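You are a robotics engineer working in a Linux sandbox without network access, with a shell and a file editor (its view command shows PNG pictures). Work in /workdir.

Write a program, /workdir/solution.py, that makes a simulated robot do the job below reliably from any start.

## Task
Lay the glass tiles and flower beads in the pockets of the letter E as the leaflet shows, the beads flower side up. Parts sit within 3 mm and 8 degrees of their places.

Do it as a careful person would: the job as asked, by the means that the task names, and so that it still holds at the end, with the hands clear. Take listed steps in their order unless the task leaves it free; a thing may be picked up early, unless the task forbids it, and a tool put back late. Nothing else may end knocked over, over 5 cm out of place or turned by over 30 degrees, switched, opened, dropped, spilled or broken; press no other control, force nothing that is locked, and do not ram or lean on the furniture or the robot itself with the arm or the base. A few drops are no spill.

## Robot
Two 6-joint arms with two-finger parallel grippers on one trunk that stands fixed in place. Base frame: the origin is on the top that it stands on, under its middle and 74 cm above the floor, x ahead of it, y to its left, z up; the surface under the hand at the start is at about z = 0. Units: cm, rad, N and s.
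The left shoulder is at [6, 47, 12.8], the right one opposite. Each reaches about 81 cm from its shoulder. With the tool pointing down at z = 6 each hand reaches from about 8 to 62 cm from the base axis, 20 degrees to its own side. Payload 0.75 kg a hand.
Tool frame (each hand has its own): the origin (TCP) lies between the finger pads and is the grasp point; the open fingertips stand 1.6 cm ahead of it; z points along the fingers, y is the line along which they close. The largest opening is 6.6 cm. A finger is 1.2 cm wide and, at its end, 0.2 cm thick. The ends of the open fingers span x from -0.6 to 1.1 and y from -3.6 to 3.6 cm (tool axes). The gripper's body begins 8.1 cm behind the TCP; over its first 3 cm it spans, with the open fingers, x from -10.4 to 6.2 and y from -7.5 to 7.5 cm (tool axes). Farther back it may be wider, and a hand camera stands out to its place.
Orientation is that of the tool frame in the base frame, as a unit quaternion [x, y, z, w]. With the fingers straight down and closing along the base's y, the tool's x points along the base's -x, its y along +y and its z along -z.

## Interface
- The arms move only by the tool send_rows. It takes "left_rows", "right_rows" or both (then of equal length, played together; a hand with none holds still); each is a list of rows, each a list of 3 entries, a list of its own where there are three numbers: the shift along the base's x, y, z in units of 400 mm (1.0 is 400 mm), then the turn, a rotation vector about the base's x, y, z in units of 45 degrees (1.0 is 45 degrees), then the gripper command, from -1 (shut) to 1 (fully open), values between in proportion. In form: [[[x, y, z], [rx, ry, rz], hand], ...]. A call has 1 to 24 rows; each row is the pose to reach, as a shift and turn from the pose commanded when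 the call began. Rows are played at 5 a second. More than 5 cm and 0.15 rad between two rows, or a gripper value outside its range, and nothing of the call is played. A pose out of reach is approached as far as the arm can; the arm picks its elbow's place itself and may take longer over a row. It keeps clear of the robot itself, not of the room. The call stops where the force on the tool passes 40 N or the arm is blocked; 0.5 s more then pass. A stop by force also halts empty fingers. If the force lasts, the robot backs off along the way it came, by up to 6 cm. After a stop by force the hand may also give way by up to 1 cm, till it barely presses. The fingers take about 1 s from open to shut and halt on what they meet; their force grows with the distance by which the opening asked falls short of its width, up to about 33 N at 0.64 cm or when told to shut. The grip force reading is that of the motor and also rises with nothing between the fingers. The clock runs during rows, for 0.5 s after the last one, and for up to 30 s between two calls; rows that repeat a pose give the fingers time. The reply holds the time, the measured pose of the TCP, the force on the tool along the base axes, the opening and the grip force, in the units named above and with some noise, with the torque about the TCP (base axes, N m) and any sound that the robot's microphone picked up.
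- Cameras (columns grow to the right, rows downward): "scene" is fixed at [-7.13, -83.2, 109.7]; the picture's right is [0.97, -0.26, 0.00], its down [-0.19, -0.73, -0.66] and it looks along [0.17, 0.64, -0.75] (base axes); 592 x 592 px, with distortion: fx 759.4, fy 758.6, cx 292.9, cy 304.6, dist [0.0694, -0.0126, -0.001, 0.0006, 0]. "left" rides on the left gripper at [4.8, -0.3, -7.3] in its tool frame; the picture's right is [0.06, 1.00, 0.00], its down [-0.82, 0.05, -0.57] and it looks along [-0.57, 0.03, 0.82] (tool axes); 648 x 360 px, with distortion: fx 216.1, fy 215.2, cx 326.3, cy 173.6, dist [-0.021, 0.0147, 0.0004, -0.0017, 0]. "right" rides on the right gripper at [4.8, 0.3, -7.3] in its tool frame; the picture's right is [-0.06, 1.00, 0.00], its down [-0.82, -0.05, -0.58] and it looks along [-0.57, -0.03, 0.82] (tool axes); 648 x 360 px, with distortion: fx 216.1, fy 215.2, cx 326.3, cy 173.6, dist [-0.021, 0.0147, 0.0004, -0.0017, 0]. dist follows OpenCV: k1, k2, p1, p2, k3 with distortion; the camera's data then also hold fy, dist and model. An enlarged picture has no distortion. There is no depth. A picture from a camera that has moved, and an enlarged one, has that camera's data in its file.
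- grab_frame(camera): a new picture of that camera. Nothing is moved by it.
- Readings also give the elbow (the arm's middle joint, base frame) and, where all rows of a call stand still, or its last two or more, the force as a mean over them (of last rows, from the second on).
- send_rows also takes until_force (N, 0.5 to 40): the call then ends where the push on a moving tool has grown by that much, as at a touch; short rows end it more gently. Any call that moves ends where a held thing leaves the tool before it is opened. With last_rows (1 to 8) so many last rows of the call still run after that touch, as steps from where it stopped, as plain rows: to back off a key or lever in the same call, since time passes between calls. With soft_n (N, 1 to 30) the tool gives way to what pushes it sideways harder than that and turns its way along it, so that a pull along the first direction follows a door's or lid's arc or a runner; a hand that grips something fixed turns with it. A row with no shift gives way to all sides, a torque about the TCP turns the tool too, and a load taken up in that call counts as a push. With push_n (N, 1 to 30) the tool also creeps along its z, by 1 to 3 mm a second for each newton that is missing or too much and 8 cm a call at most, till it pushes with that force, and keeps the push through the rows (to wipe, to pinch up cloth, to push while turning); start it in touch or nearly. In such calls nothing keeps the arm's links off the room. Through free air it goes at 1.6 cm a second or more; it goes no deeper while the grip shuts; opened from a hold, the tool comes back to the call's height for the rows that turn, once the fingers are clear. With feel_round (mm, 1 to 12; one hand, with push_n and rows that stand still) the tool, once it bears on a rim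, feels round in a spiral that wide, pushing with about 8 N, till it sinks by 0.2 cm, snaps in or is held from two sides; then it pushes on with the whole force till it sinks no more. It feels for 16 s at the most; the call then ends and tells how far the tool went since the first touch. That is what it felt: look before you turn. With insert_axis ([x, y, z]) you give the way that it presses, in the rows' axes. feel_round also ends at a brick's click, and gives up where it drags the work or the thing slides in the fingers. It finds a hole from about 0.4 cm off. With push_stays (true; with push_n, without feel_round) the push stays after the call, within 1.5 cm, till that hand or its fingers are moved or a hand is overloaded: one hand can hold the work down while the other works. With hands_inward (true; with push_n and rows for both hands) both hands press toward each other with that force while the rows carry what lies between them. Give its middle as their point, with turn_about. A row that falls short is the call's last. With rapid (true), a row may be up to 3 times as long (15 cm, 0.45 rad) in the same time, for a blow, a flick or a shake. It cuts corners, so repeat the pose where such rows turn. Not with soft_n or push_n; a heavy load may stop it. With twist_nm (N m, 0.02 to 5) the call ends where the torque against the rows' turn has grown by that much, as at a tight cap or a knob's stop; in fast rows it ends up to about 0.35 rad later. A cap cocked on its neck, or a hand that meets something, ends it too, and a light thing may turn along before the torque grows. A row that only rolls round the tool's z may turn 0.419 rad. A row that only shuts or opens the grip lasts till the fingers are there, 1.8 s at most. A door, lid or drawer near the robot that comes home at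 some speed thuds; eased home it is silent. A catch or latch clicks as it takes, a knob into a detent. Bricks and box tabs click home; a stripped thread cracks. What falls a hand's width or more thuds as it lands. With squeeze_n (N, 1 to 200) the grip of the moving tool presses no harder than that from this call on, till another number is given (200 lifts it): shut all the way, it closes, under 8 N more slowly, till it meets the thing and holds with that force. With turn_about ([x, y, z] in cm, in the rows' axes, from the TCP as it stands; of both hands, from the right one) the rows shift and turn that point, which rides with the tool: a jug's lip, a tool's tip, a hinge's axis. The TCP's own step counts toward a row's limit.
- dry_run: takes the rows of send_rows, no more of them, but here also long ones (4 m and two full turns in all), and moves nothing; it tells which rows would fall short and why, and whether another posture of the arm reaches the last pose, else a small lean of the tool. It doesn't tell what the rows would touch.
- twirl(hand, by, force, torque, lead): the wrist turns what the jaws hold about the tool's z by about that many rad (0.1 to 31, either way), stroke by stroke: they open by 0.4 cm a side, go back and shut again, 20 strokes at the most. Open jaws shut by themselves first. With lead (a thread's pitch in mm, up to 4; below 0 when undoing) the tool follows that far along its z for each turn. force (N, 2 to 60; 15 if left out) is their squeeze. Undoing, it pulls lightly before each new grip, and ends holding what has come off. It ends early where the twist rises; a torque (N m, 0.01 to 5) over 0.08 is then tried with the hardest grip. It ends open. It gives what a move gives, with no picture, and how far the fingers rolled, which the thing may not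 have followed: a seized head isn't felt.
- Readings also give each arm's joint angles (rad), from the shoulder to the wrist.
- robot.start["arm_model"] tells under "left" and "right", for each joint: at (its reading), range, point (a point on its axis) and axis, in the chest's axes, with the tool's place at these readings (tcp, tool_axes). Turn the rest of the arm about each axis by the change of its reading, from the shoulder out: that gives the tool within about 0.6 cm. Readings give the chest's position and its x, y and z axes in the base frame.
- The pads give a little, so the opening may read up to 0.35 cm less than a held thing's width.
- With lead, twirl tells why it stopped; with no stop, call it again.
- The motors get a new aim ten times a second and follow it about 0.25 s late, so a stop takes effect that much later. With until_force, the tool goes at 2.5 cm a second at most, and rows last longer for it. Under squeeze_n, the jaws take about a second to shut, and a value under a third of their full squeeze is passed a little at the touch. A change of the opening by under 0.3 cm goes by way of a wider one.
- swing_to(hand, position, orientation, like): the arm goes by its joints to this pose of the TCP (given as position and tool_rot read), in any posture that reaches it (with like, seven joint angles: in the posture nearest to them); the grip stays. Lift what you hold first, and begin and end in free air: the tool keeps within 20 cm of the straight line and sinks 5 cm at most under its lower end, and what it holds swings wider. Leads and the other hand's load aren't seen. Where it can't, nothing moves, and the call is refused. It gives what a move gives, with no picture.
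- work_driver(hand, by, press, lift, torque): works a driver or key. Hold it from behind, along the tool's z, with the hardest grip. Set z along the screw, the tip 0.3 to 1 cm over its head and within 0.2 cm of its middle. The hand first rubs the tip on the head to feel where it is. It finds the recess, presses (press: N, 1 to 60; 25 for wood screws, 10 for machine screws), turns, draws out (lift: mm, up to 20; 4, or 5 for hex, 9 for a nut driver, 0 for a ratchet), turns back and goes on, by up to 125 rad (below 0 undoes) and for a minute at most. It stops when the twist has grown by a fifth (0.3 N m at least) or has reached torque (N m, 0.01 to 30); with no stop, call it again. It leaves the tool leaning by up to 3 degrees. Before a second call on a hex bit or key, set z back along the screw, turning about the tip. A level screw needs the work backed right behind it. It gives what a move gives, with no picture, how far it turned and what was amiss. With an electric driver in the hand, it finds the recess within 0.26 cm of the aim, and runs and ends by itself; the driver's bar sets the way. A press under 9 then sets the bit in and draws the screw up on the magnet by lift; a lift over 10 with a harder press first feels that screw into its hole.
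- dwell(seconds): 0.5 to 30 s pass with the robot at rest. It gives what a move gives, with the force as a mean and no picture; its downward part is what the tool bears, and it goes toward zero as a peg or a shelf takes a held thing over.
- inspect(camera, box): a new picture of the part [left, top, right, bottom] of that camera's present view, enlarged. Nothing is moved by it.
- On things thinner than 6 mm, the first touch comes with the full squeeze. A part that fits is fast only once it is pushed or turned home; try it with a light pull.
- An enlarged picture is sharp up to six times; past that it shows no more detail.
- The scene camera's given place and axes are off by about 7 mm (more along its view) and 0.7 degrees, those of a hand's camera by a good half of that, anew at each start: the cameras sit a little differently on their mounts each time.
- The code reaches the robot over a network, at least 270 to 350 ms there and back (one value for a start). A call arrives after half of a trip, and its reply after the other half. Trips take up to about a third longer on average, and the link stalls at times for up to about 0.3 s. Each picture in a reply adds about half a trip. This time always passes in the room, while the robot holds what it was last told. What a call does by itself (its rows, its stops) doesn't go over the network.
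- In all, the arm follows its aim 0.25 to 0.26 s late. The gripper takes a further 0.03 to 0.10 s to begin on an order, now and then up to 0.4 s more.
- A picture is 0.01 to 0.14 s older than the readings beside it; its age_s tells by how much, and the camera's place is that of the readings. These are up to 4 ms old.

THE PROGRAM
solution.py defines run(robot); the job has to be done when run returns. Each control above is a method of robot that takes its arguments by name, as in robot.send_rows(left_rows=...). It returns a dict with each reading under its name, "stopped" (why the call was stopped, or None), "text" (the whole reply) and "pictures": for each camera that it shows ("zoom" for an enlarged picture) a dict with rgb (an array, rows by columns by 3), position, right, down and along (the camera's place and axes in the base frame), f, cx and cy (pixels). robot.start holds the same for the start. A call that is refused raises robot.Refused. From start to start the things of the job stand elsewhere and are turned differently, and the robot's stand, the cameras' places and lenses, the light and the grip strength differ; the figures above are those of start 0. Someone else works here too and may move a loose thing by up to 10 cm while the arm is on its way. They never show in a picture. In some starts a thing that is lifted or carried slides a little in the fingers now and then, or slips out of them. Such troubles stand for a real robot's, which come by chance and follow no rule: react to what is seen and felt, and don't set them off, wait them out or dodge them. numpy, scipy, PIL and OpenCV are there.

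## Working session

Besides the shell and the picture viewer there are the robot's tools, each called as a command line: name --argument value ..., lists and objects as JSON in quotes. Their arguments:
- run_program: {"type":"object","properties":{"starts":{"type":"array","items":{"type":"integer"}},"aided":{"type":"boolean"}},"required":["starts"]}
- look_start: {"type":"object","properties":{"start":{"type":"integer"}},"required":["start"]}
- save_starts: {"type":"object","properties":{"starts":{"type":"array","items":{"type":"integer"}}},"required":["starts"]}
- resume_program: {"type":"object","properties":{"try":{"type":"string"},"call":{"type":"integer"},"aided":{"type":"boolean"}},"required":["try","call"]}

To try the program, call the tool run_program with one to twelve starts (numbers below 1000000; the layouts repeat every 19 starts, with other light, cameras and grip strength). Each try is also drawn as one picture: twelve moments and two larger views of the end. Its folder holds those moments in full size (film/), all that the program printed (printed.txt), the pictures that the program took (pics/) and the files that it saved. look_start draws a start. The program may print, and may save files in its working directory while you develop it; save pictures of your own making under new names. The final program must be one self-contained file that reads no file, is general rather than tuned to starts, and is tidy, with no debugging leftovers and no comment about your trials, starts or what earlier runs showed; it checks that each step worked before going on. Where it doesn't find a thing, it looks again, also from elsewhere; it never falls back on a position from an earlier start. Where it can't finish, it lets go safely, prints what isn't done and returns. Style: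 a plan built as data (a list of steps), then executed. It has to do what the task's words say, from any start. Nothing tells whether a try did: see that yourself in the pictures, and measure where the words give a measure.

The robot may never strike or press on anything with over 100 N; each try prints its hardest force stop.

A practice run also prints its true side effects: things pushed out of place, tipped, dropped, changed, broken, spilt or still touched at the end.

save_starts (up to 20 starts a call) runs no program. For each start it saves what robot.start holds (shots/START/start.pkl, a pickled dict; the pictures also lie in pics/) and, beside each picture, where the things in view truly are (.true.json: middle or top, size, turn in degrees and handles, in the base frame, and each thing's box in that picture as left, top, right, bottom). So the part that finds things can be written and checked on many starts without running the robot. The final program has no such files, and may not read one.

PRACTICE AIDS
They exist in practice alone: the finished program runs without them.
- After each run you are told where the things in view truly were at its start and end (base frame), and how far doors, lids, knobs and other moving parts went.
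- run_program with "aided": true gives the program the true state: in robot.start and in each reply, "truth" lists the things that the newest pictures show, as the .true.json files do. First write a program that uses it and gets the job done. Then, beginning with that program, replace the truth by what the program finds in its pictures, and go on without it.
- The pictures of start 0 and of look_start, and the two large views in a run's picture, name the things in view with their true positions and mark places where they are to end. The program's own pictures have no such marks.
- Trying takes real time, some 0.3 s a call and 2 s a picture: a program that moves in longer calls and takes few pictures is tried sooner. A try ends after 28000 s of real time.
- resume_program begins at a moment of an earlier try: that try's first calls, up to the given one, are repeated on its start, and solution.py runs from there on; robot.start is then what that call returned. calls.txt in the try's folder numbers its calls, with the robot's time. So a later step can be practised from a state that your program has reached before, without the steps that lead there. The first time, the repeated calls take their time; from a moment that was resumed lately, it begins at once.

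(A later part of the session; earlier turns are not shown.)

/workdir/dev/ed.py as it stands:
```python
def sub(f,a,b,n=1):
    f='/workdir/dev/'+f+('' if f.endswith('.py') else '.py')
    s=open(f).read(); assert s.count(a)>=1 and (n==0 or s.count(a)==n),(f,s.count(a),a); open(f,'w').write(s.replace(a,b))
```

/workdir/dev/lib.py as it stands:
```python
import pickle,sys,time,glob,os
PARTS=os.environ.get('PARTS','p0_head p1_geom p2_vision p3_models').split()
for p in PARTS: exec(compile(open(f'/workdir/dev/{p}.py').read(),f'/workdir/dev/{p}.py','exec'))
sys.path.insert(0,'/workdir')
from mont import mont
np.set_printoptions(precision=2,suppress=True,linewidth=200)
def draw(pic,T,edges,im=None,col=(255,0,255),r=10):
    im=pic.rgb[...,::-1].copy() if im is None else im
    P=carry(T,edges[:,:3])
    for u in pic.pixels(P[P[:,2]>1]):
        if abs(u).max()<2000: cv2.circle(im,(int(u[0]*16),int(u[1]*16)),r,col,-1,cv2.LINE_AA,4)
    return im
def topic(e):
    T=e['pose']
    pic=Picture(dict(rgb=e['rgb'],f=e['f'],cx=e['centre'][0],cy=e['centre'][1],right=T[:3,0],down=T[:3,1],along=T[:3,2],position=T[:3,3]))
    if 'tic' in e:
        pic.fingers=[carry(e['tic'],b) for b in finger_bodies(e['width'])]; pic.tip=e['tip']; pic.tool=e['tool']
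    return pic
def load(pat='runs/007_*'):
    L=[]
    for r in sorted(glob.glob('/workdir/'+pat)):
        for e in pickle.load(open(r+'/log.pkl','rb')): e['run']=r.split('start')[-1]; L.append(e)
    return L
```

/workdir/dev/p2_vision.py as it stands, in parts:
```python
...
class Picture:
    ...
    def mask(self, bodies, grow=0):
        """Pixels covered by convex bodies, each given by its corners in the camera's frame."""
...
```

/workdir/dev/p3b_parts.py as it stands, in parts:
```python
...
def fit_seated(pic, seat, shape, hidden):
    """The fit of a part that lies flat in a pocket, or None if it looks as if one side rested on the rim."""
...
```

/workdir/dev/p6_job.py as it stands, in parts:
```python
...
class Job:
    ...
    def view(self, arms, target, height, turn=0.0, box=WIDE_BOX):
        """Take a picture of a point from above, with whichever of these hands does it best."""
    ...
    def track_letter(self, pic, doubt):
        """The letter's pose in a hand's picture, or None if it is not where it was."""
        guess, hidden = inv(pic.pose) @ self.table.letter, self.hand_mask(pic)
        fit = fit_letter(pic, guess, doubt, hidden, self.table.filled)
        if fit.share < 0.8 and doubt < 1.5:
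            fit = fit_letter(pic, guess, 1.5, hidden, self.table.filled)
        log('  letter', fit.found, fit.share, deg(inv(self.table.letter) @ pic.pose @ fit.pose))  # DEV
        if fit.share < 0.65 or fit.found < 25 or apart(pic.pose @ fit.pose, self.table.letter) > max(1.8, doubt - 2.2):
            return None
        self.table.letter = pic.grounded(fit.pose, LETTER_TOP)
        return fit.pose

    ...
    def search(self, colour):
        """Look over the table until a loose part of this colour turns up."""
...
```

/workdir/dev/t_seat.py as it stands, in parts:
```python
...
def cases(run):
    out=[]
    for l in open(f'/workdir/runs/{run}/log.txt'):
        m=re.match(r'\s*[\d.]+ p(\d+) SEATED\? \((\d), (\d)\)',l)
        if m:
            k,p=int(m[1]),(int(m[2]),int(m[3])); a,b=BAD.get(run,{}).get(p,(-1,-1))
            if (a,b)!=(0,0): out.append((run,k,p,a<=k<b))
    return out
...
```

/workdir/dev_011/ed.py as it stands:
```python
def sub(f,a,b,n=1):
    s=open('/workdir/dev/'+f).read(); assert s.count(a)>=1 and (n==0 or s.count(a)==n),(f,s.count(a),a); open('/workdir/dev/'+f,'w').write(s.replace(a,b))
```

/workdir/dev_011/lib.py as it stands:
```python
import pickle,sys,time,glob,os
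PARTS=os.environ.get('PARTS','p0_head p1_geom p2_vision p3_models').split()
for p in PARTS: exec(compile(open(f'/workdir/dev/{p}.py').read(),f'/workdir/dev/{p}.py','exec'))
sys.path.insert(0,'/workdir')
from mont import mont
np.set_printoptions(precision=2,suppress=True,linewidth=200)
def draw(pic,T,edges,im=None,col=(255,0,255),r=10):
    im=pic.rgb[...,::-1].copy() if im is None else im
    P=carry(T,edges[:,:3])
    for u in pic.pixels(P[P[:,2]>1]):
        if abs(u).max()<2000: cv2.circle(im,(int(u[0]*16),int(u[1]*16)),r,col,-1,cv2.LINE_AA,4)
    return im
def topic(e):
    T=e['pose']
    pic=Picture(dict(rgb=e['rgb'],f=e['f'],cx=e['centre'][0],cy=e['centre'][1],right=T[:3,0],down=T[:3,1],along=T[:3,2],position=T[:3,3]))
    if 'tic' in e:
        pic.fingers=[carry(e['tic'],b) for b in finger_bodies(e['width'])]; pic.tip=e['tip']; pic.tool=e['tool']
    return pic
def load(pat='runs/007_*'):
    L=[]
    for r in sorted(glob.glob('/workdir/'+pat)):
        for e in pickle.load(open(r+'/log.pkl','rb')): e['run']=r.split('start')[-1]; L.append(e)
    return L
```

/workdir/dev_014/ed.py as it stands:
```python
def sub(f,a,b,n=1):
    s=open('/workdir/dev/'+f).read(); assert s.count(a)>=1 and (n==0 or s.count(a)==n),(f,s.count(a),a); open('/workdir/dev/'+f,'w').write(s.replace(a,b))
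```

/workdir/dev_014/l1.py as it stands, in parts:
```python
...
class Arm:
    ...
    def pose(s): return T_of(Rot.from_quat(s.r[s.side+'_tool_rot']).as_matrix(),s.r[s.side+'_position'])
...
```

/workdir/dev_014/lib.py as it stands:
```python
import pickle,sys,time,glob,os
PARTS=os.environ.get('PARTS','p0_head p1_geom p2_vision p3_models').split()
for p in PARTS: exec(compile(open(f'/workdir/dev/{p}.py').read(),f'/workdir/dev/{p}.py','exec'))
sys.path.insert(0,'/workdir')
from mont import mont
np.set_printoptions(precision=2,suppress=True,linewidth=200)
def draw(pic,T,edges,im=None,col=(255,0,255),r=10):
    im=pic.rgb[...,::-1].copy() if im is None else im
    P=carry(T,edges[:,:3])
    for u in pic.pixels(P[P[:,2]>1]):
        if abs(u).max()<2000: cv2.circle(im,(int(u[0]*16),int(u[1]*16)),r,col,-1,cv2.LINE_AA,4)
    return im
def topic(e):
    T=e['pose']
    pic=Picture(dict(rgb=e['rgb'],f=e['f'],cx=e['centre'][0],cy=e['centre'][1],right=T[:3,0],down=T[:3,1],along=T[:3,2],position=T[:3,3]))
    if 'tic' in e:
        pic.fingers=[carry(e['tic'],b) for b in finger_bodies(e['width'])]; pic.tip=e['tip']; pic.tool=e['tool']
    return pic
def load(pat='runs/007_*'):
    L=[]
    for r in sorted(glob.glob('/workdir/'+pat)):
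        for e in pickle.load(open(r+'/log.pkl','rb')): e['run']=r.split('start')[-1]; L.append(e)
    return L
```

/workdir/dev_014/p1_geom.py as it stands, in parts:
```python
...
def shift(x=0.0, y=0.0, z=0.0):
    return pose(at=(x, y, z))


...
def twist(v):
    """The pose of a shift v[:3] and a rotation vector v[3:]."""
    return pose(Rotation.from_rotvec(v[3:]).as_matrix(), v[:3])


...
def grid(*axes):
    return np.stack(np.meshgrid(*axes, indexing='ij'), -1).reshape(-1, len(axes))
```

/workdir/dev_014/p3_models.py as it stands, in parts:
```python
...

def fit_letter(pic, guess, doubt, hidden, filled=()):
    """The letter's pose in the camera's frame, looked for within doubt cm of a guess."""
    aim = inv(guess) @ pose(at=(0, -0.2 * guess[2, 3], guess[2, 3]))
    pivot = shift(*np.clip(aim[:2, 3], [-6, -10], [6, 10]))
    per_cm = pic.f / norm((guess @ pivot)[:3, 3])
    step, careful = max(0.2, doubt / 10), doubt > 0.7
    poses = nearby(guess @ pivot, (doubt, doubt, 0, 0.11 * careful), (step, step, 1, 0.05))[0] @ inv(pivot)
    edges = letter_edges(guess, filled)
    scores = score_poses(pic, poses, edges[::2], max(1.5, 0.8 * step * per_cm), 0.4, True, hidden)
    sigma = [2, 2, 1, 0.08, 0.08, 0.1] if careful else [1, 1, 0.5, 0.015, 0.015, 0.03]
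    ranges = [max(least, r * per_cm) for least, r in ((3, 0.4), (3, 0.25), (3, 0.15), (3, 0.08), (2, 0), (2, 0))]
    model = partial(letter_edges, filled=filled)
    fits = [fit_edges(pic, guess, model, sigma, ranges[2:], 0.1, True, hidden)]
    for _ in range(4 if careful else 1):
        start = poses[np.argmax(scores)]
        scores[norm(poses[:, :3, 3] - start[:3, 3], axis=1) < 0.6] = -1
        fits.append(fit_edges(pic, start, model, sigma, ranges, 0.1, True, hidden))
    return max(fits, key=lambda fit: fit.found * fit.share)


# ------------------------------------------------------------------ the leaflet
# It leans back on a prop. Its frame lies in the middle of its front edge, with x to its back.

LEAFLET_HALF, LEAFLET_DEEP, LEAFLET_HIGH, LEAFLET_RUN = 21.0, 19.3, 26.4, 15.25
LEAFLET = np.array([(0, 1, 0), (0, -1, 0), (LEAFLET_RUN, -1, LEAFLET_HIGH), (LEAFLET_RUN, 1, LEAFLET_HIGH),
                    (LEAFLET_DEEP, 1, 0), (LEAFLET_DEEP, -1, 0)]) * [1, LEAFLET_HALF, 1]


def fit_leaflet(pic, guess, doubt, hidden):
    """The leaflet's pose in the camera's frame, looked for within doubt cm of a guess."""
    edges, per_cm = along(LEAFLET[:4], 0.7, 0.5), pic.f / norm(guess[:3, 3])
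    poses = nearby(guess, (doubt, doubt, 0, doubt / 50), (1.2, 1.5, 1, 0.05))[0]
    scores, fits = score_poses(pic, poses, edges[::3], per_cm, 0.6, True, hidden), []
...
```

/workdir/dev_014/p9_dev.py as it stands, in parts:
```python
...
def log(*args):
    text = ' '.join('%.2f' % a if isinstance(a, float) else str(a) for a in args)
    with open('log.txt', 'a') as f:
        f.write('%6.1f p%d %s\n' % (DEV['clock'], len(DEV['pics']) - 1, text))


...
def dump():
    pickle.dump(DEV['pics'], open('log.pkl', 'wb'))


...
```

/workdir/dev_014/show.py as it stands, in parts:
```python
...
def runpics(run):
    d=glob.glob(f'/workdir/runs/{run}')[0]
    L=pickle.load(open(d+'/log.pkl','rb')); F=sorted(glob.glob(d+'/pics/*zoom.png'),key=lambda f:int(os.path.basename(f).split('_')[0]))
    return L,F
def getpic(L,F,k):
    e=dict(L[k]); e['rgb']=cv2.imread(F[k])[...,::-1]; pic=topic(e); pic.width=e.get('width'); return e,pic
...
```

View /workdir/pics/v.png

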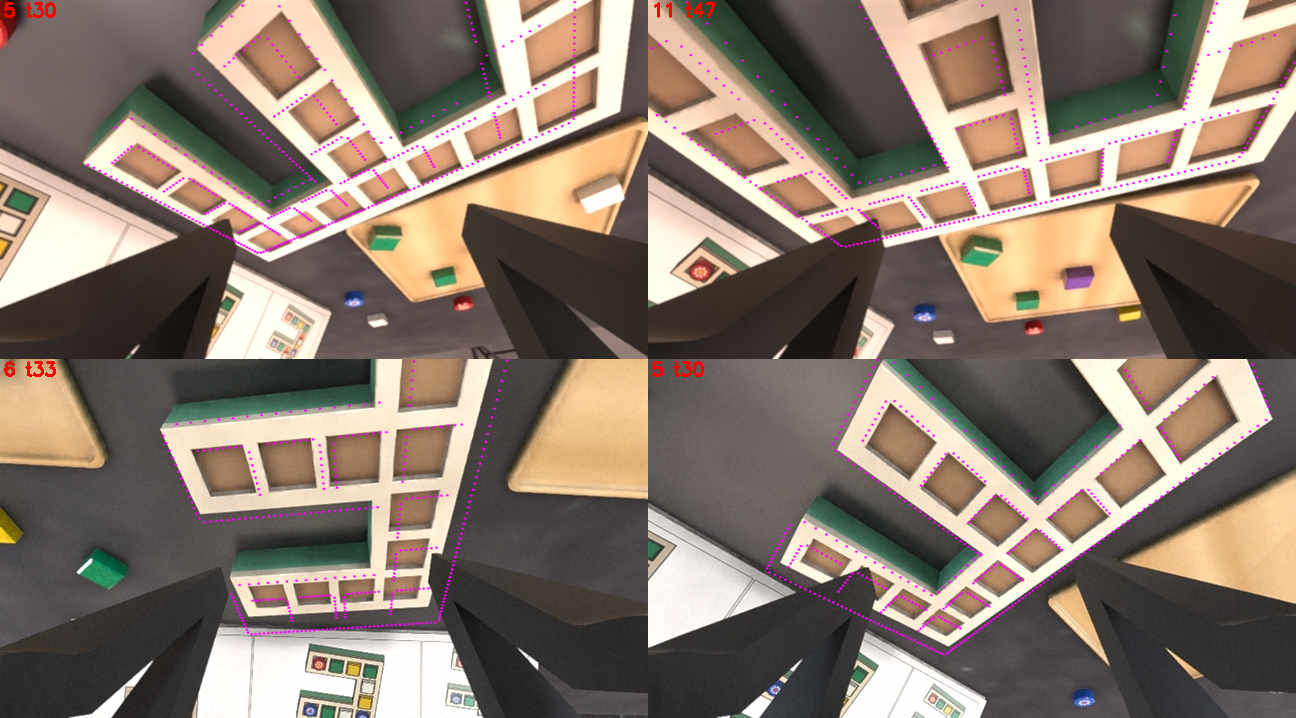

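```bash
cd /workdir && cat > dev/t_cal.py <<'E'
exec(open('/workdir/dev/t_seat.py').read().split("def cases(")[0])
CACHE={}
def cal_cases():
    out=[]
    for d in sorted(glob.glob('/workdir/runs/01[1456]_*')):
        run=d.split('/')[-1]; n=0
        for l in open(d+'/log.txt'):
            if 'match the two' in l or n>=8: break
            m=re.search(r'p(\d+)   fingers',l)
            if m: out.append((run,int(m[1]))); n+=1
    return out
def one(c):
    run,k=c
    if run not in CACHE: CACHE[run]=runpics(run)
    e,pic=getpic(*CACHE[run],k); hidden=pic.mask(pic.fingers,3); rng=np.random.default_rng(k); res=[]
    for n in range(3):
        tip=e['tip']; err=tip@twist(rng.normal(size=6)*[.4,.4,.4,.025,.025,.02]*(n>0))@inv(tip)
        guess=inv(err@pic.pose)@e['letter']; t=time.process_time()
        f=FIT(pic,guess,6,hidden); res.append((f.share,f.found,time.process_time()-t))
    return res
FIT=eval(sys.argv[1])
C=cal_cases()
with Pool() as P: R=np.array(P.map(one,C,4))
print(len(C),'fail natural',(R[:,0,0]<0.8).sum(),'perturbed',(R[:,1:,0]<0.8).sum(),'time',R[...,2].mean(),R[...,2].max())
for c,r in zip(C,R):
    if (r[:,0]<0.8).sum()>=int(sys.argv[2]): print(c,r[:,0])
E
time python3 dev/t_cal.py fit_letter 3
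```

```text
128 fail natural 10 perturbed 18 time 0.1181340577578125 0.168216806
('016_start13', 7) [0.43 0.46 0.39]
real	0m24.449s
user	0m43.974s
sys	0m3.688s
```

```bash
cd /workdir && python3 - <<'E'
exec(open('dev/ed.py').read())
sub('p3_models','''def fit_letter(pic, guess, doubt, hidden, filled=()):
    """The letter's pose in the camera's frame, looked for within doubt cm of a guess."""
    aim = inv(guess) @ pose(at=(0, -0.2 * guess[2, 3], guess[2, 3]))
    pivot = shift(*np.clip(aim[:2, 3], [-6, -10], [6, 10]))
''','''def looked_at(letter):
    """The point of the letter that lies about in the middle of the picture."""
    aim = inv(letter) @ shift(0, -0.2 * letter[2, 3], letter[2, 3])
    return shift(*np.clip(aim[:2, 3], [-6, -10], [6, 10]))


def fit_letter(pic, guess, doubt, hidden, filled=()):
    """The letter's pose in the camera's frame, looked for within doubt cm of a guess."""
    pivot = looked_at(guess)
''')
sub('p3_models','''    return max(fits, key=lambda fit: fit.found * fit.share)


# ------------------------------------------------------------------ the leaflet''','''    return max(fits, key=lambda fit: fit.found * fit.share)


def seek_letter(pic, guess, doubt, hidden, filled=()):
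    """As fit_letter, but also at other heights and tilts, for a camera whose own pose is in doubt."""
    pivot, fits = looked_at(guess), []
    for roll, pitch, height in sorted(grid(*3 * [(0, 1, -1)]), key=norm):
        start = guess @ pivot @ twist([0, 0, 0.8 * height, 0.055 * roll, 0.055 * pitch, 0]) @ inv(pivot)
        fits.append(fit_letter(pic, start, doubt, hidden, filled))
        if fits[-1].share > 0.85:
            break
    return max(fits, key=lambda fit: fit.found * fit.share)


# ------------------------------------------------------------------ the leaflet''')
E
time python3 dev/t_cal.py seek_letter 1
```

```text
128 fail natural 0 perturbed 0 time 0.1389436672213542 0.41451301700000087
real	0m28.848s
user	0m51.124s
sys	0m4.450s
```

```bash
cd /workdir && python3 - <<'E'
exec(open('dev/ed.py').read())
sub('p6_job','''        fit = fit_letter(pic, guess, doubt, hidden, self.table.filled)
        if fit.share < 0.8''','''        fit = (seek_letter if doubt > 1.5 else fit_letter)(pic, guess, doubt, hidden, self.table.filled)
        if fit.share < 0.8''')
E
grep -E "p(17[7-9]|18[01]|24[4-9]) " runs/016_start13/log.txt | grep -E "SEATED|letter|MISS" | cut -c1-150; python3 dev/show.py 016_start13 3 0.8 179r 180r 181r 247r 248r 249r 184r 191r 252r
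```

```text
 610.5 p177   letter 87 1.00 [ 0.16 -0.18  0.07 -0.19 -0.09  0.03]
 610.5 p177   MISS [ 0.23  0.34  8.28 -0.31 -0.06 -0.22] [1.4, -7.3, -1.2]
 612.3 p178   letter 74 0.99 [-0.12  0.11  0.26 -0.11 -0.12 -0.03]
 612.3 p178   MISS [-0.13  0.21  1.26 -0.27 -0.71 -0.27] [0.8, -3.1, 2.2]
 617.3 p179   letter 116 1.00 [ 0.11  0.21  0.09 -0.48 -0.11  0.11]
 617.3 p179 SEATED? (6, 3) [0.61 0.02]
 621.5 p180   letter 117 0.99 [-0.56 -0.33  0.5   0.11  0.13 -0.08]
 621.5 p180 SEATED? (6, 3) [ 0.56 -0.03]
 626.0 p181   letter 65 1.00 [ 0.72  0.63  0.17 -0.24 -0.02 -0.02]
 626.0 p181 SEATED? (6, 3) [0.65 0.02]
 912.3 p244   letter 139 1.00 [ 2.58  0.39 -0.03  0.01 -0.07 -0.01]
 912.3 p244 SEATED? (6, 2) [0.63 0.04] green 0.65 [ 0.57 -0.17 -0.16  0.    0.07  0.12] 0.07
 912.3 p244 SEATED? (6, 1) [0.89 0.14] yellow 0.94 [ 0.48  0.8   0.03 -0.03  0.02  0.03] 0.11
 912.3 p244 SEATED? (6, 3) [0.65 0.13] red 0.75 [ 0.34 -0.57  0.   -0.    0.    0.  ] 0.95
 915.1 p245   letter 152 1.00 [ 0.05 -1.1   0.09 -0.   -0.04  0.01]
 915.1 p245 SEATED? (6, 0) [0.77 0.13] green 0.84 [-0.17  0.46 -0.09  0.01  0.04  0.57] 0.20
 918.3 p246   letter 147 0.99 [-3.31 -0.85 -0.   -0.11 -0.12 -0.01]
 918.3 p246 SEATED? (2, 0) [0.62 0.06] yellow 0.67 [-0.13 -0.46 -0.12 -0.03  0.04  0.35] 0.14
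 921.1 p247   letter 98 0.95 [ 1.79  0.21  0.01  0.05 -0.17 -0.01]
 921.1 p247 SEATED? (4, 0) [0.64 0.02]
 924.6 p248   letter 144 0.97 [-0.4  -0.72  0.01  0.11  0.03  0.01]
 924.6 p248 SEATED? (4, 0) [ 0.51 -0.03]
 929.5 p249   letter 102 0.97 [ 0.46  0.99  0.21 -0.04 -0.19  0.  ]
 929.5 p249 SEATED? (4, 0) [0.61 0.02]
```

View /workdir/pics/v.png

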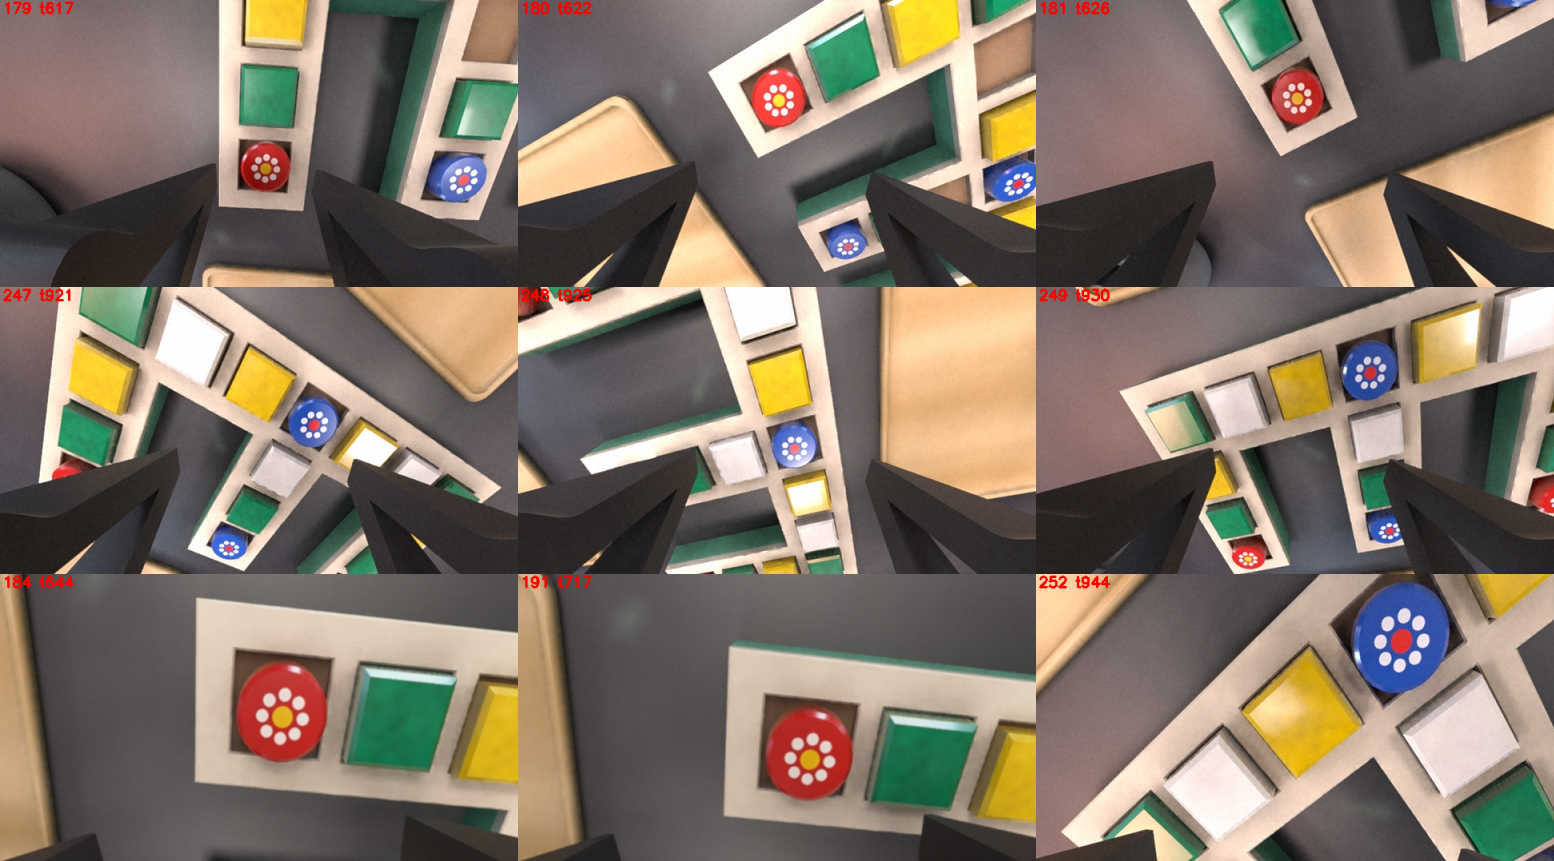

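```bash
cd /workdir && cat > dev/t_seat3.py <<'E'
exec(open('/workdir/dev/t_seat.py').read().split("def test(")[0])
DEV={}
def test(pic,seat,shape,hidden):
    f=fit_seated(pic,seat,shape,hidden); view=inv(seat)[:3,3]
    return (*DEV['seat'][:2],np.degrees(np.arccos(view[2]/norm(view))),pic.f/norm(view))
if __name__=='__main__':
    C=sum([cases(r) for r in sys.argv[1:]],[])
    with Pool() as P: R=np.array(P.map(one,C,8))
    pickle.dump((C,R),open('/tmp/seat3.pkl','wb'))
    bad=np.array([c[3] for c in C])
    for b in (False,True):
        for lo,hi in ((0,10),(10,18),(18,26),(26,36),(36,90)):
            r=R[(bad==b)&(R[:,2]>=lo)&(R[:,2]<hi)]
            if len(r): print(b,lo,hi,len(r),'lead',np.quantile(r[:,1],[0,.05,.25,.5,.75,.95,1]),'s0',np.quantile(r[:,0],[0,.05,.5,.95,1]))
E
time python3 dev/t_seat3.py 015_start4 015_start2 014_start0 014_start6 014_start12 016_start10 016_start13 016_start16 016_start18
```

```text
False 0 10 42 lead [-0.09 -0.03  0.02  0.07  0.11  0.14  0.2 ] s0 [0.51 0.56 0.72 0.87 0.89]
False 10 18 70 lead [-0.11 -0.04  0.04  0.07  0.11  0.15  0.2 ] s0 [0.2  0.52 0.66 0.82 0.86]
False 18 26 118 lead [-0.16  0.01  0.07  0.11  0.14  0.19  0.23] s0 [0.3  0.61 0.71 0.82 0.89]
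False 26 36 100 lead [-0.29  0.02  0.11  0.15  0.21  0.27  0.32] s0 [0.31 0.64 0.75 0.83 0.89]
False 36 90 87 lead [-0.1  -0.03  0.16  0.2   0.23  0.3   0.35] s0 [0.36 0.61 0.79 0.89 0.97]
True 0 10 21 lead [-0.49 -0.26 -0.17 -0.12 -0.04 -0.02  0.01] s0 [0.42 0.44 0.54 0.62 0.64]
True 10 18 23 lead [-0.47 -0.41 -0.32 -0.21 -0.15 -0.07 -0.06] s0 [0.34 0.36 0.47 0.57 0.58]
True 18 26 17 lead [-0.32 -0.3  -0.23 -0.18 -0.15 -0.01  0.01] s0 [0.34 0.39 0.52 0.56 0.57]
True 26 36 20 lead [-0.31 -0.31 -0.25 -0.21 -0.17 -0.1  -0.07] s0 [0.36 0.42 0.48 0.59 0.62]
True 36 90 3 lead [-0.34 -0.34 -0.34 -0.33 -0.32 -0.3  -0.3 ] s0 [0.47 0.47 0.52 0.53 0.53]
real	1m20.977s
user	2m17.865s
sys	0m20.467s
```

```bash
cd /workdir && grep -E " p(85|147|148) " runs/016_start14/log.txt | cut -c1-260 | awk 'NR<=8 || /p14[78]/' | awk '!/no route/' | tail -22; grep -n "put right the yellow tile of row 7" -A22 runs/016_start14/log.txt | cut -c1-200 | grep -v "step\|went" | head -12; grep -n "pick right yellow" runs/016_start14/log.txt | cut -c1-170
```

```text
 311.7 p85   part yellow yellow [0.89 0.82 0.46 0.41] [ -2.48  -0.12   0.23   0.11  -0.03 -29.92] at [  7.69 -35.9    0.02] 0.08
 311.7 p85 dry right hand would fall short: row 3, 5 (row 3: the arm would meet the robot's body; short by 0.4 cm and 0.017 rad; no clear posture reaches the last pose from here; it does with the tool turned by [-0.105, -0.192, 0.14] rad about the base axes)
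 311.7 p85 dry right hand would fall short: row 3, 5 (row 3: the arm would meet the robot's body; short by 0.4 cm and 0.017 rad; no clear posture reaches the last pose from here; it does with the tool turned by [-0.122, -0.209, 0.087] rad about the base axes)
 311.7 p85 dry right hand would fall short: row 10, 11 (row 10: the arm would meet the robot's body; short by 2.5 cm and 0.0 rad; no clear posture reaches the last pose from here)
 311.7 p85 dry right hand would fall short: row 14, 15, 16 (row 14: the arm would meet the robot's body; short by 1.1 cm and 0.0 rad; no clear posture reaches the last pose from here)
 311.7 p85 dry right hand would fall short: row 12, 13, 14 (row 12: the arm would meet the robot's body; short by 0.9 cm and 0.0 rad; no clear posture reaches the last pose from here)
 626.9 p147   part yellow yellow [0.88 0.8  0.44 0.4 ] [ -2.43  -0.23   0.06   0.03   0.07 -29.98] at [  7.7  -35.91   0.01] 0.19
 626.9 p147 dry right hand would fall short: row 5 (row 5: the arm would meet the robot's body; short by 2.1 cm and 0.017 rad; no clear posture reaches the last pose from here; it does with the tool turned by [-0.105, -0.192, 0.14] rad about the base axes)
 630.6 p147    went right [11.23  1.42  3.12 -0.37 -0.38] 5 [  0.31  -3.45 -26.71]
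 630.6 p147 pick right yellow [  7.7  -35.91   0.01] [11.23  1.42  0.72 -0.37 -0.38] 4.20 3.70
 630.6 p148   part yellow yellow [1.   0.96] [ 0.53 -0.27  0.42  0.08 -0.22 -0.04] at [  7.75 -35.88   0.05] 0.17
 632.8 p148    step [-0.39 -0.31 -9.42] turn 
 633.9 p148    step [ -0.39  -0.11 -10.32]  
 635.0 p148    step [ -0.39  -0.01 -10.22]  
 636.1 p148    step [ -0.29   0.09 -10.12]  
 636.1 p148 TROUBLE something is in the way of the fingers 
 636.1 p148 ===== lay the blue bead of row 4, column 1
 637.9 p148    step [-0.99 -0.19  1.96]  
 637.9 p148 choose (3, 0) blue [[0.9, 0.2], [0.7, 0.1]]
 641.6 p148    went right [36.31  0.63  8.    0.01  0.  ] 9 [ 4.43 -0.54  4.29]
1368:1218.5 p308 ===== put right the yellow tile of row 7, column 2
1369-1218.5 p308 choose (6, 1) yellow [[9.4]]
1371-1223.3 p309   part yellow yellow [0.85 0.77 0.46 0.41] [ -2.63  -0.34  -0.18   0.06   0.05 -30.  ] at [  7.67 -35.88  -0.02] 0.14
1373-1226.6 p309 pick right yellow [  7.67 -35.88  -0.02] [11.25  1.42  0.73 -0.37 -0.56] 1.50 3.70
1374-1226.6 p310   part yellow yellow [0.99 0.96] [ 0.66 -0.43  0.89  0.08 -0.47 -0.02] at [  7.74 -35.85   0.07] 0.14
1377-1230.2 p311   part yellow yellow [1.   0.96] [-0.18 -0.72 -0.19  0.06 -0.47 -0.06] at [  7.8  -35.9    0.05] 0.26
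1378-1230.2 p311   grip miss [-1.68  0.53 -0.42]
1379-1232.7 p311   shut 2.09 [  4.69   0.    -6.19   0.   -31.88   0.  ]
1381-1234.2 p312   held 2.09 1.00 0.95 [ 0.45 -0.02  0.47 -0.02 -0.68 -0.11]
1382-1234.2 p312   grip height [  4.82  -0.02  -5.55   0.01 -32.56  -0.11]
1384-1238.8 p312 drop (6, 1) [41.69  1.2   2.78  0.36 -0.57] 0.20 3.70
1385-1238.8 p313   still 2.09 0.85 0.80 [-0.13 -0.02  0.   -0.01  0.02  0.12]
307: 257.8 p70 pick right yellow [ 27.3  -43.78   0.19] [21.56  0.15  0.81 -0.46  0.  ] 0.03 3.70
542: 411.4 p102 pick right yellow [42.38 -0.04  0.13] [59.41  0.91  0.8   0.38  0.21] 0.34 3.70
804: 630.6 p147 pick right yellow [  7.7  -35.91   0.01] [11.23  1.42  0.72 -0.37 -0.38] 4.20 3.70
1373:1226.6 p309 pick right yellow [  7.67 -35.88  -0.02] [11.25  1.42  0.73 -0.37 -0.56] 1.50 3.70
```

```bash
cd /workdir && grep -B9 -m1 "not in the fingers" runs/016_start16/log.txt | cut -c1-170; grep -B9 -m1 "not in the fingers" runs/016_start18/log.txt | cut -c1-170; echo; grep -E "white" runs/016_start14/log.txt | grep -vE "NOTE|SEATED|choose" | cut -c1-150 | tail -32
```

```text
  71.9 p11    went left [29.66 -0.48  3.76 -1.38  0.  ] 17 [-1.84  2.57 -5.45]
  71.9 p11 pick left green [32.32 33.34  0.74] [29.66 -0.48  1.36 -1.38  0.  ] 0.25 3.70
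  71.9 p12   part green green [0.72 0.65] [-2.46  1.73 -0.75 -0.27 -0.73  0.29] at [32.56 33.53  0.67] 0.15
  73.9 p12    step [ 0.32  0.19 -1.2 ] turn 
  75.1 p12    step [0.95 0.16 0.2 ]  
  75.1 p13   part green green [0.65 0.57] [-0.77 -1.47 -1.2  -0.26 -0.52  0.03] at [32.44 33.64  0.55] 0.18
  75.1 p13   grip miss [ 0.25 -1.31  1.  ]
  77.3 p13   shut 0.00 [-0.44  0.   -6.82  0.   -0.67 -0.  ]
  78.9 p13    step [-0.57 -0.79  1.01]  
  78.9 p13 TROUBLE the part is not in the fingers 
 104.2 p23    step [-1.19  1.04 -3.19]  
 104.2 p24   part green green [1.   0.94] [-0.29 -0.08 -0.05 -0.1   0.01  0.02] at [39.13 -4.28  0.45] 0.09
 104.2 p24   grip miss [ 1.48 -1.1   3.24]
 105.9 p24    step [ 0.3  -0.75  1.47]  
 107.1 p24    step [ 0.05  0.71 -1.05]  
 107.1 p25   part green green [0.99 0.93] [ 0.08 -0.12 -0.07 -0.04 -0.03 -0.01] at [39.13 -4.29  0.45] 0.09
 107.1 p25   grip miss [-0.07 -0.57  1.12]
 109.3 p25   shut 0.00 [-1.29 -0.   -7.64 -0.   11.84  0.  ]
 110.8 p25    step [-1.05  2.77 -6.48]  
 110.8 p25 TROUBLE the part is not in the fingers 

 784.9 p197 ===== lay the white tile of row 2, column 1
 788.6 p198   part white white [0.71 0.62 0.29 0.26] [-2.03 -2.29 -0.23 -0.25  0.02  1.01] at [11.   -8.61 -0.02] 0.06
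 791.8 p198 pick right white [11.   -8.61 -0.02] [38.72  1.44  0.6   0.15  0.  ] 0.00 3.70
 791.8 p199   part white white [0.92 0.83] [ 0.08 -0.43 -0.49  0.   -0.04  0.03] at [11.04 -8.6  -0.07] 0.04
 795.2 p200   part white white [0.88 0.82] [-0.11 -0.52 -0.1  -0.19  0.26 -0.09] at [11.09 -8.61 -0.08] 0.12
 814.5 p206 ===== lay the white tile of row 4, column 2
 819.3 p207   gone white [ 17.85 -32.3 ]
 827.4 p208   part white white [0.83 0.71 0.36 0.29] [ -2.02   0.08   2.35   0.05  -0.05 -37.43] at [42.48  5.59  0.23] 0.11
 830.7 p208 pick left white [42.48  5.59  0.23] [55.18 -0.85  0.91  0.2   0.21] 0.31 3.70
 830.7 p209   part white white [0.76 0.68] [ 1.01 -0.33 -1.19  0.02 -0.06 -0.07] at [42.54  5.5   0.12] 0.07
 834.1 p210   part white white [0.98 0.84] [ 0.09 -0.08 -0.36  0.08 -0.14  0.03] at [42.54  5.49  0.08] 0.16
 857.3 p218 ===== lay the white tile of row 6, column 1
 866.2 p220   new part white [ 22.68 -38.53]
 866.2 p220   new part white [ 35.81 -38.58]
 870.6 p221   gone white [ 35.81 -38.58]
 873.7 p222   gone white [ 22.68 -38.53]
 881.9 p225   new part white [ 37.5  -33.75]
 886.8 p226   gone white [ 37.5  -33.75]
 978.2 p248 TROUBLE no white part is to be seen 
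1091.8 p270   new part white [ 43.88 -17.37]
1095.5 p271   part white white [0.76 0.71 0.43 0.34] [-0.05 -3.73  1.87  0.21 -0.08 -9.77] at [ 43.87 -17.74   0.19] 0.10
1099.9 p271 pick right white [ 43.87 -17.74   0.19] [47.87  0.66  0.86 -0.83  0.21] 0.85 3.70
1099.9 p272   part white white [0.85 0.77] [-0.32  0.16 -0.33  0.05 -0.02 -0.01] at [ 43.84 -17.72   0.15] 0.13
1104.7 p273   part white white [0.98 0.9 ] [-0.01 -0.43  0.04 -0.01 -0.3  -0.06] at [ 43.84 -17.76   0.16] 0.20
1107.9 p274   part white white [1.   0.92] [-0.17  0.35  0.08  0.12 -0.21  0.06] at [ 43.83 -17.72   0.17] 0.10
1169.9 p295   part white white [0.8  0.68 0.39 0.3 ] [-1.86 -0.9  -0.79 -0.31  0.   -0.92] at [12.95  5.8  -0.08] 0.20
1173.0 p295 pick right white [12.95  5.8  -0.08] [53.27  1.44  0.54  0.12  0.  ] 0.00 3.70
1173.0 p296   part white white [0.95 0.81] [ 0.31 -0.56 -0.74 -0.07  0.05 -0.09] at [13.01  5.83 -0.15] 0.15
1178.1 p297   part white white [0.94 0.85] [-0.28 -0.47 -0.05 -0.05  0.2  -0.04] at [13.06  5.8  -0.16] 0.12
1269.0 p326 ===== put right the white tile of row 2, column 1
1269.0 p326 ===== put right the white tile of row 4, column 2
1269.0 p326 ===== put right the white tile of row 6, column 1
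```

```bash
cd /workdir && grep -E "fingers [0-9]|calibrate [12]" runs/016_start18/log.txt | cut -c1-150; grep -E " p2[1-4] " runs/016_start18/log.txt | cut -c1-150; grep -E "pick |shut" runs/016_start18/log.txt | cut -c1-130 | head -12;  python3 dev/show.py 016_start18 3 0.8 22 24 25 && cp pics/v.png pics/v1.png && python3 dev/show.py 016_start16 3 0.8 11r 12 13 && python3 -c "
import cv2,numpy as np
cv2.imwrite('pics/v.png',np.vstack([cv2.imread('pics/v1.png'),cv2.imread('pics/v.png')]))"
```

```text
  11.1 p2   fingers 0.94 [-1.9  -1.35 -3.84 -0.04 -0.04  0.31]
  14.2 p3   fingers 0.86 [-1.88 -1.34 -3.85 -0.01 -0.02  0.3 ]
  18.5 p4   fingers 0.84 [-1.93 -1.35 -3.78 -0.05  0.01  0.27]
  18.5 p4 calibrate 1 [38.64 11.93 -1.54] [ -0.     0.97   0.54 -46.21   0.05  -5.83] 1.85
  27.8 p5   fingers 0.98 [-2.03 -1.74  1.19 -0.04  0.03 -0.11]
  30.3 p6   fingers 0.97 [-2.03 -1.74  1.19 -0.06  0.04 -0.1 ]
  33.1 p7   fingers 0.99 [-2.05 -1.72  1.16 -0.01  0.04 -0.12]
  33.1 p7 calibrate 1 [37.73 11.53 -1.55] [  0.    -0.19   0.39  23.72  -6.46 -18.5 ] 0.95
  51.6 p9 calibrate 2 [38.06 11.4  -1.56] [ 16.13   1.04   0.43 -45.87   0.09  -5.1   -5.16   0.37  -0.33  23.6   -6.98 -18.23] 1.83
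  91.3 p21   letter 129 0.94 [-0.39  0.13  0.52 -0.48 -0.06  0.21]
  91.3 p21 SEATED? (0, 0) [0.8  0.13] green 0.86 [-0.71 -0.47  0.21  0.11  0.   -0.11] 0.18
  91.3 p21 ===== lay the green tile of row 1, column 3
  91.3 p21 choose (0, 2) green [[6.1, 6.1, 1.5, 0.2], [3.6, 3.6, 1.5, 0.1], [4.0, 3.9, 1.5, 0.1], [1.5, 1.5, 1.5, 0.1]]
  95.5 p21    went left [60.73 -0.99  8.   -0.    0.26] 10 [-1.33 -1.08 -6.89]
  95.5 p22   part green green [0.76 0.73 0.4  0.35] [ -1.83   0.39   2.53   0.23   0.36 -25.85] at [39.19 -4.29  0.25] 0.10
  98.8 p22    went left [61.09 -1.    3.32  0.55  0.21] 6 [ 0.29 -4.28  0.22]
  98.8 p22 pick left green [39.19 -4.29  0.25] [61.09 -1.    0.92  0.55  0.21] 1.36 3.70
  98.8 p23   part green green [0.98 0.91] [-0.28 -0.11  2.06 -0.12 -0.04 -0.  ] at [39.16 -4.29  0.46] 0.11
 100.6 p23    step [ -2.22   3.79 -12.09] turn 
 101.8 p23    step [-0.76 -0.45  0.61]  
 103.0 p23    step [ 0.11 -1.94  3.61]  
 104.2 p23    step [-1.19  1.04 -3.19]  
 104.2 p24   part green green [1.   0.94] [-0.29 -0.08 -0.05 -0.1   0.01  0.02] at [39.13 -4.28  0.45] 0.09
 104.2 p24   grip miss [ 1.48 -1.1   3.24]
 105.9 p24    step [ 0.3  -0.75  1.47]  
 107.1 p24    step [ 0.05  0.71 -1.05]  
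  67.1 p11 pick left green [17.66 -5.81  0.05] [54.08 -1.35  0.67  0.29  0.  ] 0.01 3.70
  73.5 p13   shut 2.11 [ 0.98  0.   -6.86 -0.    0.47  0.  ]
  98.8 p22 pick left green [39.19 -4.29  0.25] [61.09 -1.    0.92  0.55  0.21] 1.36 3.70
 109.3 p25   shut 0.00 [-1.29 -0.   -7.64 -0.   11.84  0.  ]
 142.6 p28 pick left green [39.24 -4.29  0.32] [61.13 -1.    1.04  0.55  0.38] 0.85 3.70
 148.9 p30   shut 2.11 [-0.52 -0.   -6.54 -0.   21.63  0.  ]
 175.1 p33 pick left green [51.   31.61 -0.06] [47.55 -0.33  0.56  0.91  0.  ] 0.13 3.70
 180.3 p35   shut 2.11 [-1.   -0.   -6.47 -0.   -0.63  0.  ]
 217.0 p46 pick right green [ 25.48 -25.06  -0.03] [29.34  0.84  0.68 -0.46 -0.38] 0.82 3.70
 222.2 p48   shut 2.11 [  3.29   0.    -4.7    0.   -22.     0.  ]
 259.7 p59 pick left green [ 9.99 20.79  0.01] [26.51 -1.42  0.63 -0.14  0.  ] 0.00 3.70
 267.9 p62   shut 2.11 [ 0.14 -0.   -6.16 -0.   -0.8   0.  ]
```

View /workdir/pics/v.png

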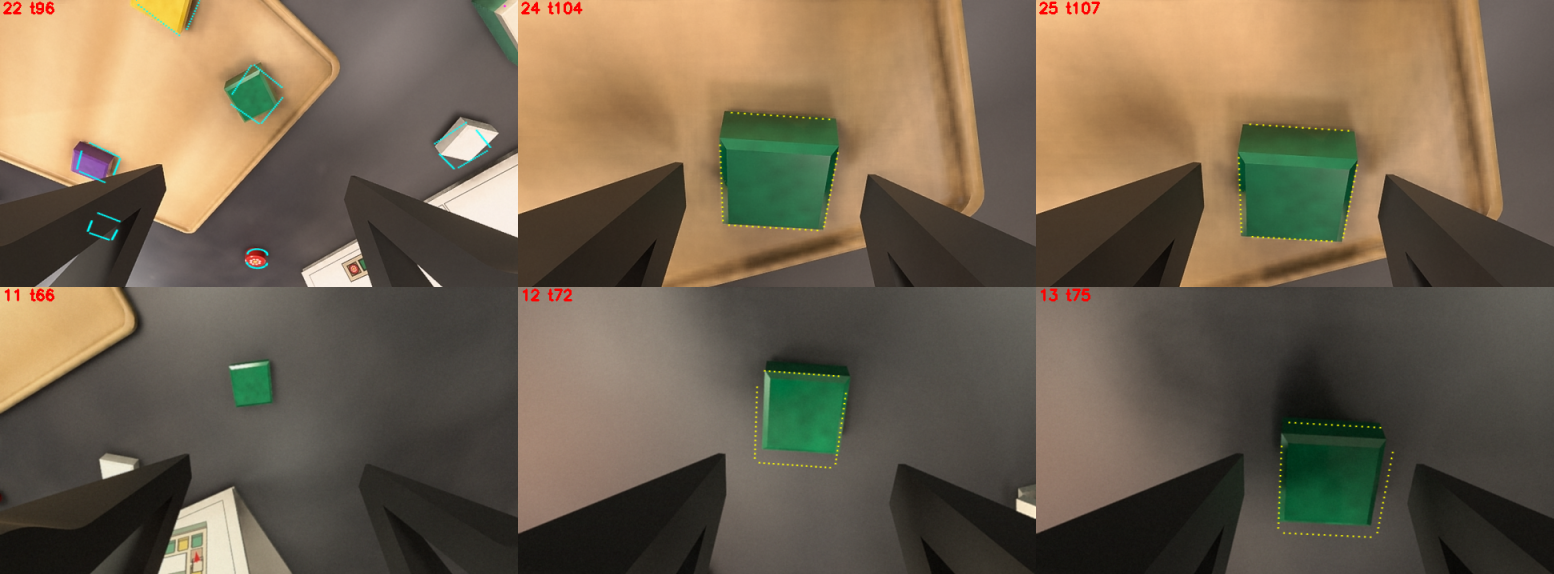

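```bash
cd /workdir && awk '$2>103 && $2<112' runs/016_start18/calls.txt; cat > solution.py <<'E'
def run(robot):
    s=robot.start
    print({k:s[k] for k in s if k.startswith('left') or k in('clock',)})
    print(s['text'][:900])
    robot.inspect(camera='left',box=[204,60,444,193])
E
python3 - <<'E'
import glob,re,numpy as np
S={}
for f in glob.glob('/workdir/runs/01[146]_*/log.txt'):
    for l in open(f):
        m=re.search(r'  part (\w+) (\w*) \[([\d. ]+)\] \[(.*?)\] at \[(.*?)\]',l)
        if m:
            v=np.array(m[3].split(),float); z=float(m[5].split()[2])
            S.setdefault((len(v),m[1]),[]).append((max(v[1::2]),z,f.split('/')[3],l.split()[1]))
for k in sorted(S):
    a=np.array([s[:2] for s in S[k]]); print(k,len(a),'score',np.quantile(a[:,0],[0,.02,.1,.5,.9]).round(2),'z',np.quantile(a[:,1],[0,.02,.25,.5,.75,.98,1]).round(2))
print([s for k in S for s in S[k] if 0.62<s[1]<1.5])
E
```

```text
76 104.2 s send_rows
77 104.5 s inspect
78 105.9 s send_rows
79 107.1 s send_rows
80 107.4 s inspect
81 109.3 s send_rows
82 110.8 s send_rows
(2, 'blue') 63 score [0.62 0.63 0.68 0.73 0.83] z [-0.22 -0.2  -0.07 -0.01  0.14  0.49  0.49]
(2, 'green') 175 score [0.09 0.68 0.78 0.86 0.93] z [-0.3  -0.19 -0.02  0.05  0.38  0.52  0.67]
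(2, 'red') 86 score [0.21 0.39 0.66 0.73 0.8 ] z [-0.23 -0.22 -0.14 -0.06  0.32  2.24  2.45]
(2, 'white') 122 score [0.32 0.36 0.69 0.81 0.88] z [-0.19 -0.16  0.02  0.06  0.16  0.71  0.91]
(2, 'yellow') 142 score [0.03 0.63 0.76 0.86 0.92] z [-0.15 -0.08  0.01  0.06  0.13  0.46  2.08]
(4, 'blue') 30 score [0.26 0.43 0.59 0.68 0.79] z [-0.15 -0.14 -0.05  0.03  0.26  0.47  0.49]
(4, 'green') 80 score [0.45 0.55 0.64 0.78 0.89] z [-0.15 -0.13 -0.06  0.03  0.25  0.46  0.74]
(4, 'red') 34 score [0.16 0.4  0.59 0.68 0.8 ] z [-0.3  -0.23 -0.06  0.12  0.27  0.34  0.34]
(4, 'white') 44 score [0.17 0.38 0.5  0.66 0.75] z [-0.19 -0.14  0.1   0.16  0.27  0.53  0.67]
(4, 'yellow') 74 score [0.57 0.59 0.65 0.76 0.83] z [-0.18 -0.12  0.02  0.08  0.19  0.41  0.46]
[(np.float64(0.7), 0.74, '016_start16', 'p11'), (np.float64(0.65), 0.67, '016_start16', 'p12'), (np.float64(0.21), 0.77, '011_start1', 'p164'), (np.float64(0.44), 0.67, '014_start0', 'p162'), (np.float64(0.48), 0.76, '014_start2', 'p294'), (np.float64(0.35), 0.86, '014_start2', 'p295'), (np.float64(0.36), 0.91, '014_start2', 'p296'), (np.float64(0.53), 0.65, '014_start2', 'p310')]
```

resume_program --try "016_start18" --call 81 --aided true

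```text
start 18: the program ran to its end; ended at 110 s after 1 calls; force stops 0; side effects: none; picture: runs/017_start18/film.png
truly, at the start (base frame, cm): pocketed ee letter middle [38.2, 11.2, 1.3], turned -90.0 degrees; glass tile middle [51.1, 31.5, 0.6], turned -147.0 degrees; glass tile middle [35.4, 49.2, 0.6], turned 130.0 degrees; glass tile middle [39.3, -4.5, 1.0], turned 64.0 degrees; flower bead middle [26.4, 27.4, 1.0], turned 66.0 degrees; glass tile middle [18.6, 40.2, 0.6], turned 106.0 degrees; glass tile middle [42.7, 36.5, 1.0], turned -5.0 degrees; flower bead middle [18.6, 29.9, 0.6], turned -31.0 degrees; glass tile middle [52.0, 1.1, 0.6], turned 113.0 degrees; glass tile middle [17.7, -6.1, 0.6], turned -151.0 degrees; flower bead middle [12.4, -9.9, 0.6], turned -7.0 degrees; glass tile middle [12.3, 12.5, 0.6], turned -21.0 degrees; glass tile middle [28.1, -5.3, 1.0], turned 60.0 degrees; glass tile middle [25.5, -25.3, 0.6], turned 22.0 degrees; glass tile middle [33.7, -3.1, 1.0], turned -83.0 degrees; glass tile middle [35.1, -23.5, 0.6], turned -56.0 degrees
truly, at the end (base frame, cm): pocketed ee letter middle [38.2, 11.2, 1.3], turned -89.0 degrees; glass tile middle [51.1, 31.5, 0.6], turned -147.0 degrees; glass tile middle [35.4, 49.2, 0.6], turned 130.0 degrees; glass tile middle [39.3, -4.5, 1.0], turned 64.0 degrees; flower bead middle [26.4, 27.4, 1.0], turned 66.0 degrees; glass tile middle [18.6, 40.2, 0.6], turned 106.0 degrees; glass tile middle [42.7, 36.5, 1.0], turned -5.0 degrees; flower bead middle [18.6, 29.9, 0.6], turned -31.0 degrees; glass tile middle [52.0, 1.1, 0.6], turned 113.0 degrees; glass tile middle [47.1, 15.9, 2.7], turned -90.0 degrees; flower bead middle [12.4, -9.9, 0.6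], turned -7.0 degrees; glass tile middle [12.3, 12.5, 0.6], turned -21.0 degrees; glass tile middle [28.1, -5.3, 1.0], turned 60.0 degrees; glass tile middle [25.5, -25.3, 0.6], turned 22.0 degrees; glass tile middle [33.7, -3.1, 1.0], turned -83.0 degrees; glass tile middle [35.1, -23.5, 0.6], turned -56.0 degrees
{'clock': 109.3, 'left_position': [39.42, -4.45, 3.42], 'left_tool_rot': [0.206, 0.974, -0.04, 0.089], 'left_ft_force': [-4.0, 7.1, -0.7], 'left_mean force': [-4.29, 7.18, -0.96], 'left_ft_torque': [-0.15, -0.06, 0.0], 'left_grip_width': 0.0, 'left_grasp_force': 18.0, 'left_joint angles': [1.019, 0.949, 0.0, 0.702, -0.077, 1.311, 0.614], 'left_elbow': [20.59, 23.3, 25.38], "left joints allow a turn about the tool's z of": [3.665, -2.443]}
clock: 109.3
left_position: [39.42, -4.45, 3.42]
left_tool_rot: [0.206, 0.974, -0.04, 0.089]
left_ft_force: [-4.0, 7.1, -0.7]
left_mean force: [-4.29, 7.18, -0.96]
left_ft_torque: [-0.15, -0.06, 0.0]
left_grip_width: 0.0
left_grasp_force: 18.0
left_joint angles: [1.019, 0.949, 0.0, 0.702, -0.077, 1.311, 0.614]
left_elbow: [20.59, 23.3, 25.38]
right_position: [31.29, -46.79, 27.44]
right_tool_rot: [0.007, 1.0, -0.005, -0.004]
right_ft_force: [0.3, -1.0, -0.4]
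right_mean force: [0.83, 0.13, 0.5]
right_ft_torque: [0.03, 0.0, 0.0]
right_grip_width: 6.6
right_grasp_force: 0.0
right_joint angles: [0.016, -0.335, 0.0, 1.761, -0.01, 1.724, 0.028]
right_elbow: [1.8, -47.1, 43.11]
left joints allow a turn about the tool's z of: [3.665, -2.443]
chest position: [-0.0, 0.0, 12.78]
chest axes: [[1.0, 0.0, 0.0], [0.0, 1.0, 0.0], [0.0, 0.0, 1.0]]
```

```bash
cd /workdir && python3 - <<'E'
import pickle,numpy as np
np.set_printoptions(precision=2,suppress=True)
L=pickle.load(open('runs/016_start18/log.pkl','rb'))
for k in (23,24,25): print(k,L[k]['tool'][:3,3],L[k]['tip'][:3,3])
E
grep -h "shut" runs/016_start1[03468]/log.txt | awk '{print $4}' | sort | uniq -c; ls runs/017_start18/pics; python3 - <<'E'
import cv2,glob,numpy as np
a=cv2.imread(sorted(glob.glob('/workdir/runs/017_start18/pics/*zoom.png'))[-1]); b=cv2.imread(sorted(glob.glob('/workdir/runs/016_start18/pics/*zoom.png'))[25])
cv2.imwrite('/workdir/pics/v.png',np.hstack([b,a]))
E
```

```text
23 [39.29 -3.83  4.88] [39.13 -3.84  3.28]
24 [39.4  -4.31  3.03] [39.25 -4.35  1.43]
25 [39.24 -4.29  2.82] [39.09 -4.32  1.22]
      2 0.00
      1 1.89
      1 1.92
      1 1.93
      2 1.94
      3 1.95
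      5 1.96
      1 1.97
      5 1.98
      1 1.99
      2 2.00
     14 2.07
     12 2.08
     27 2.09
     13 2.11
101_zoom.json
101_zoom.png
```

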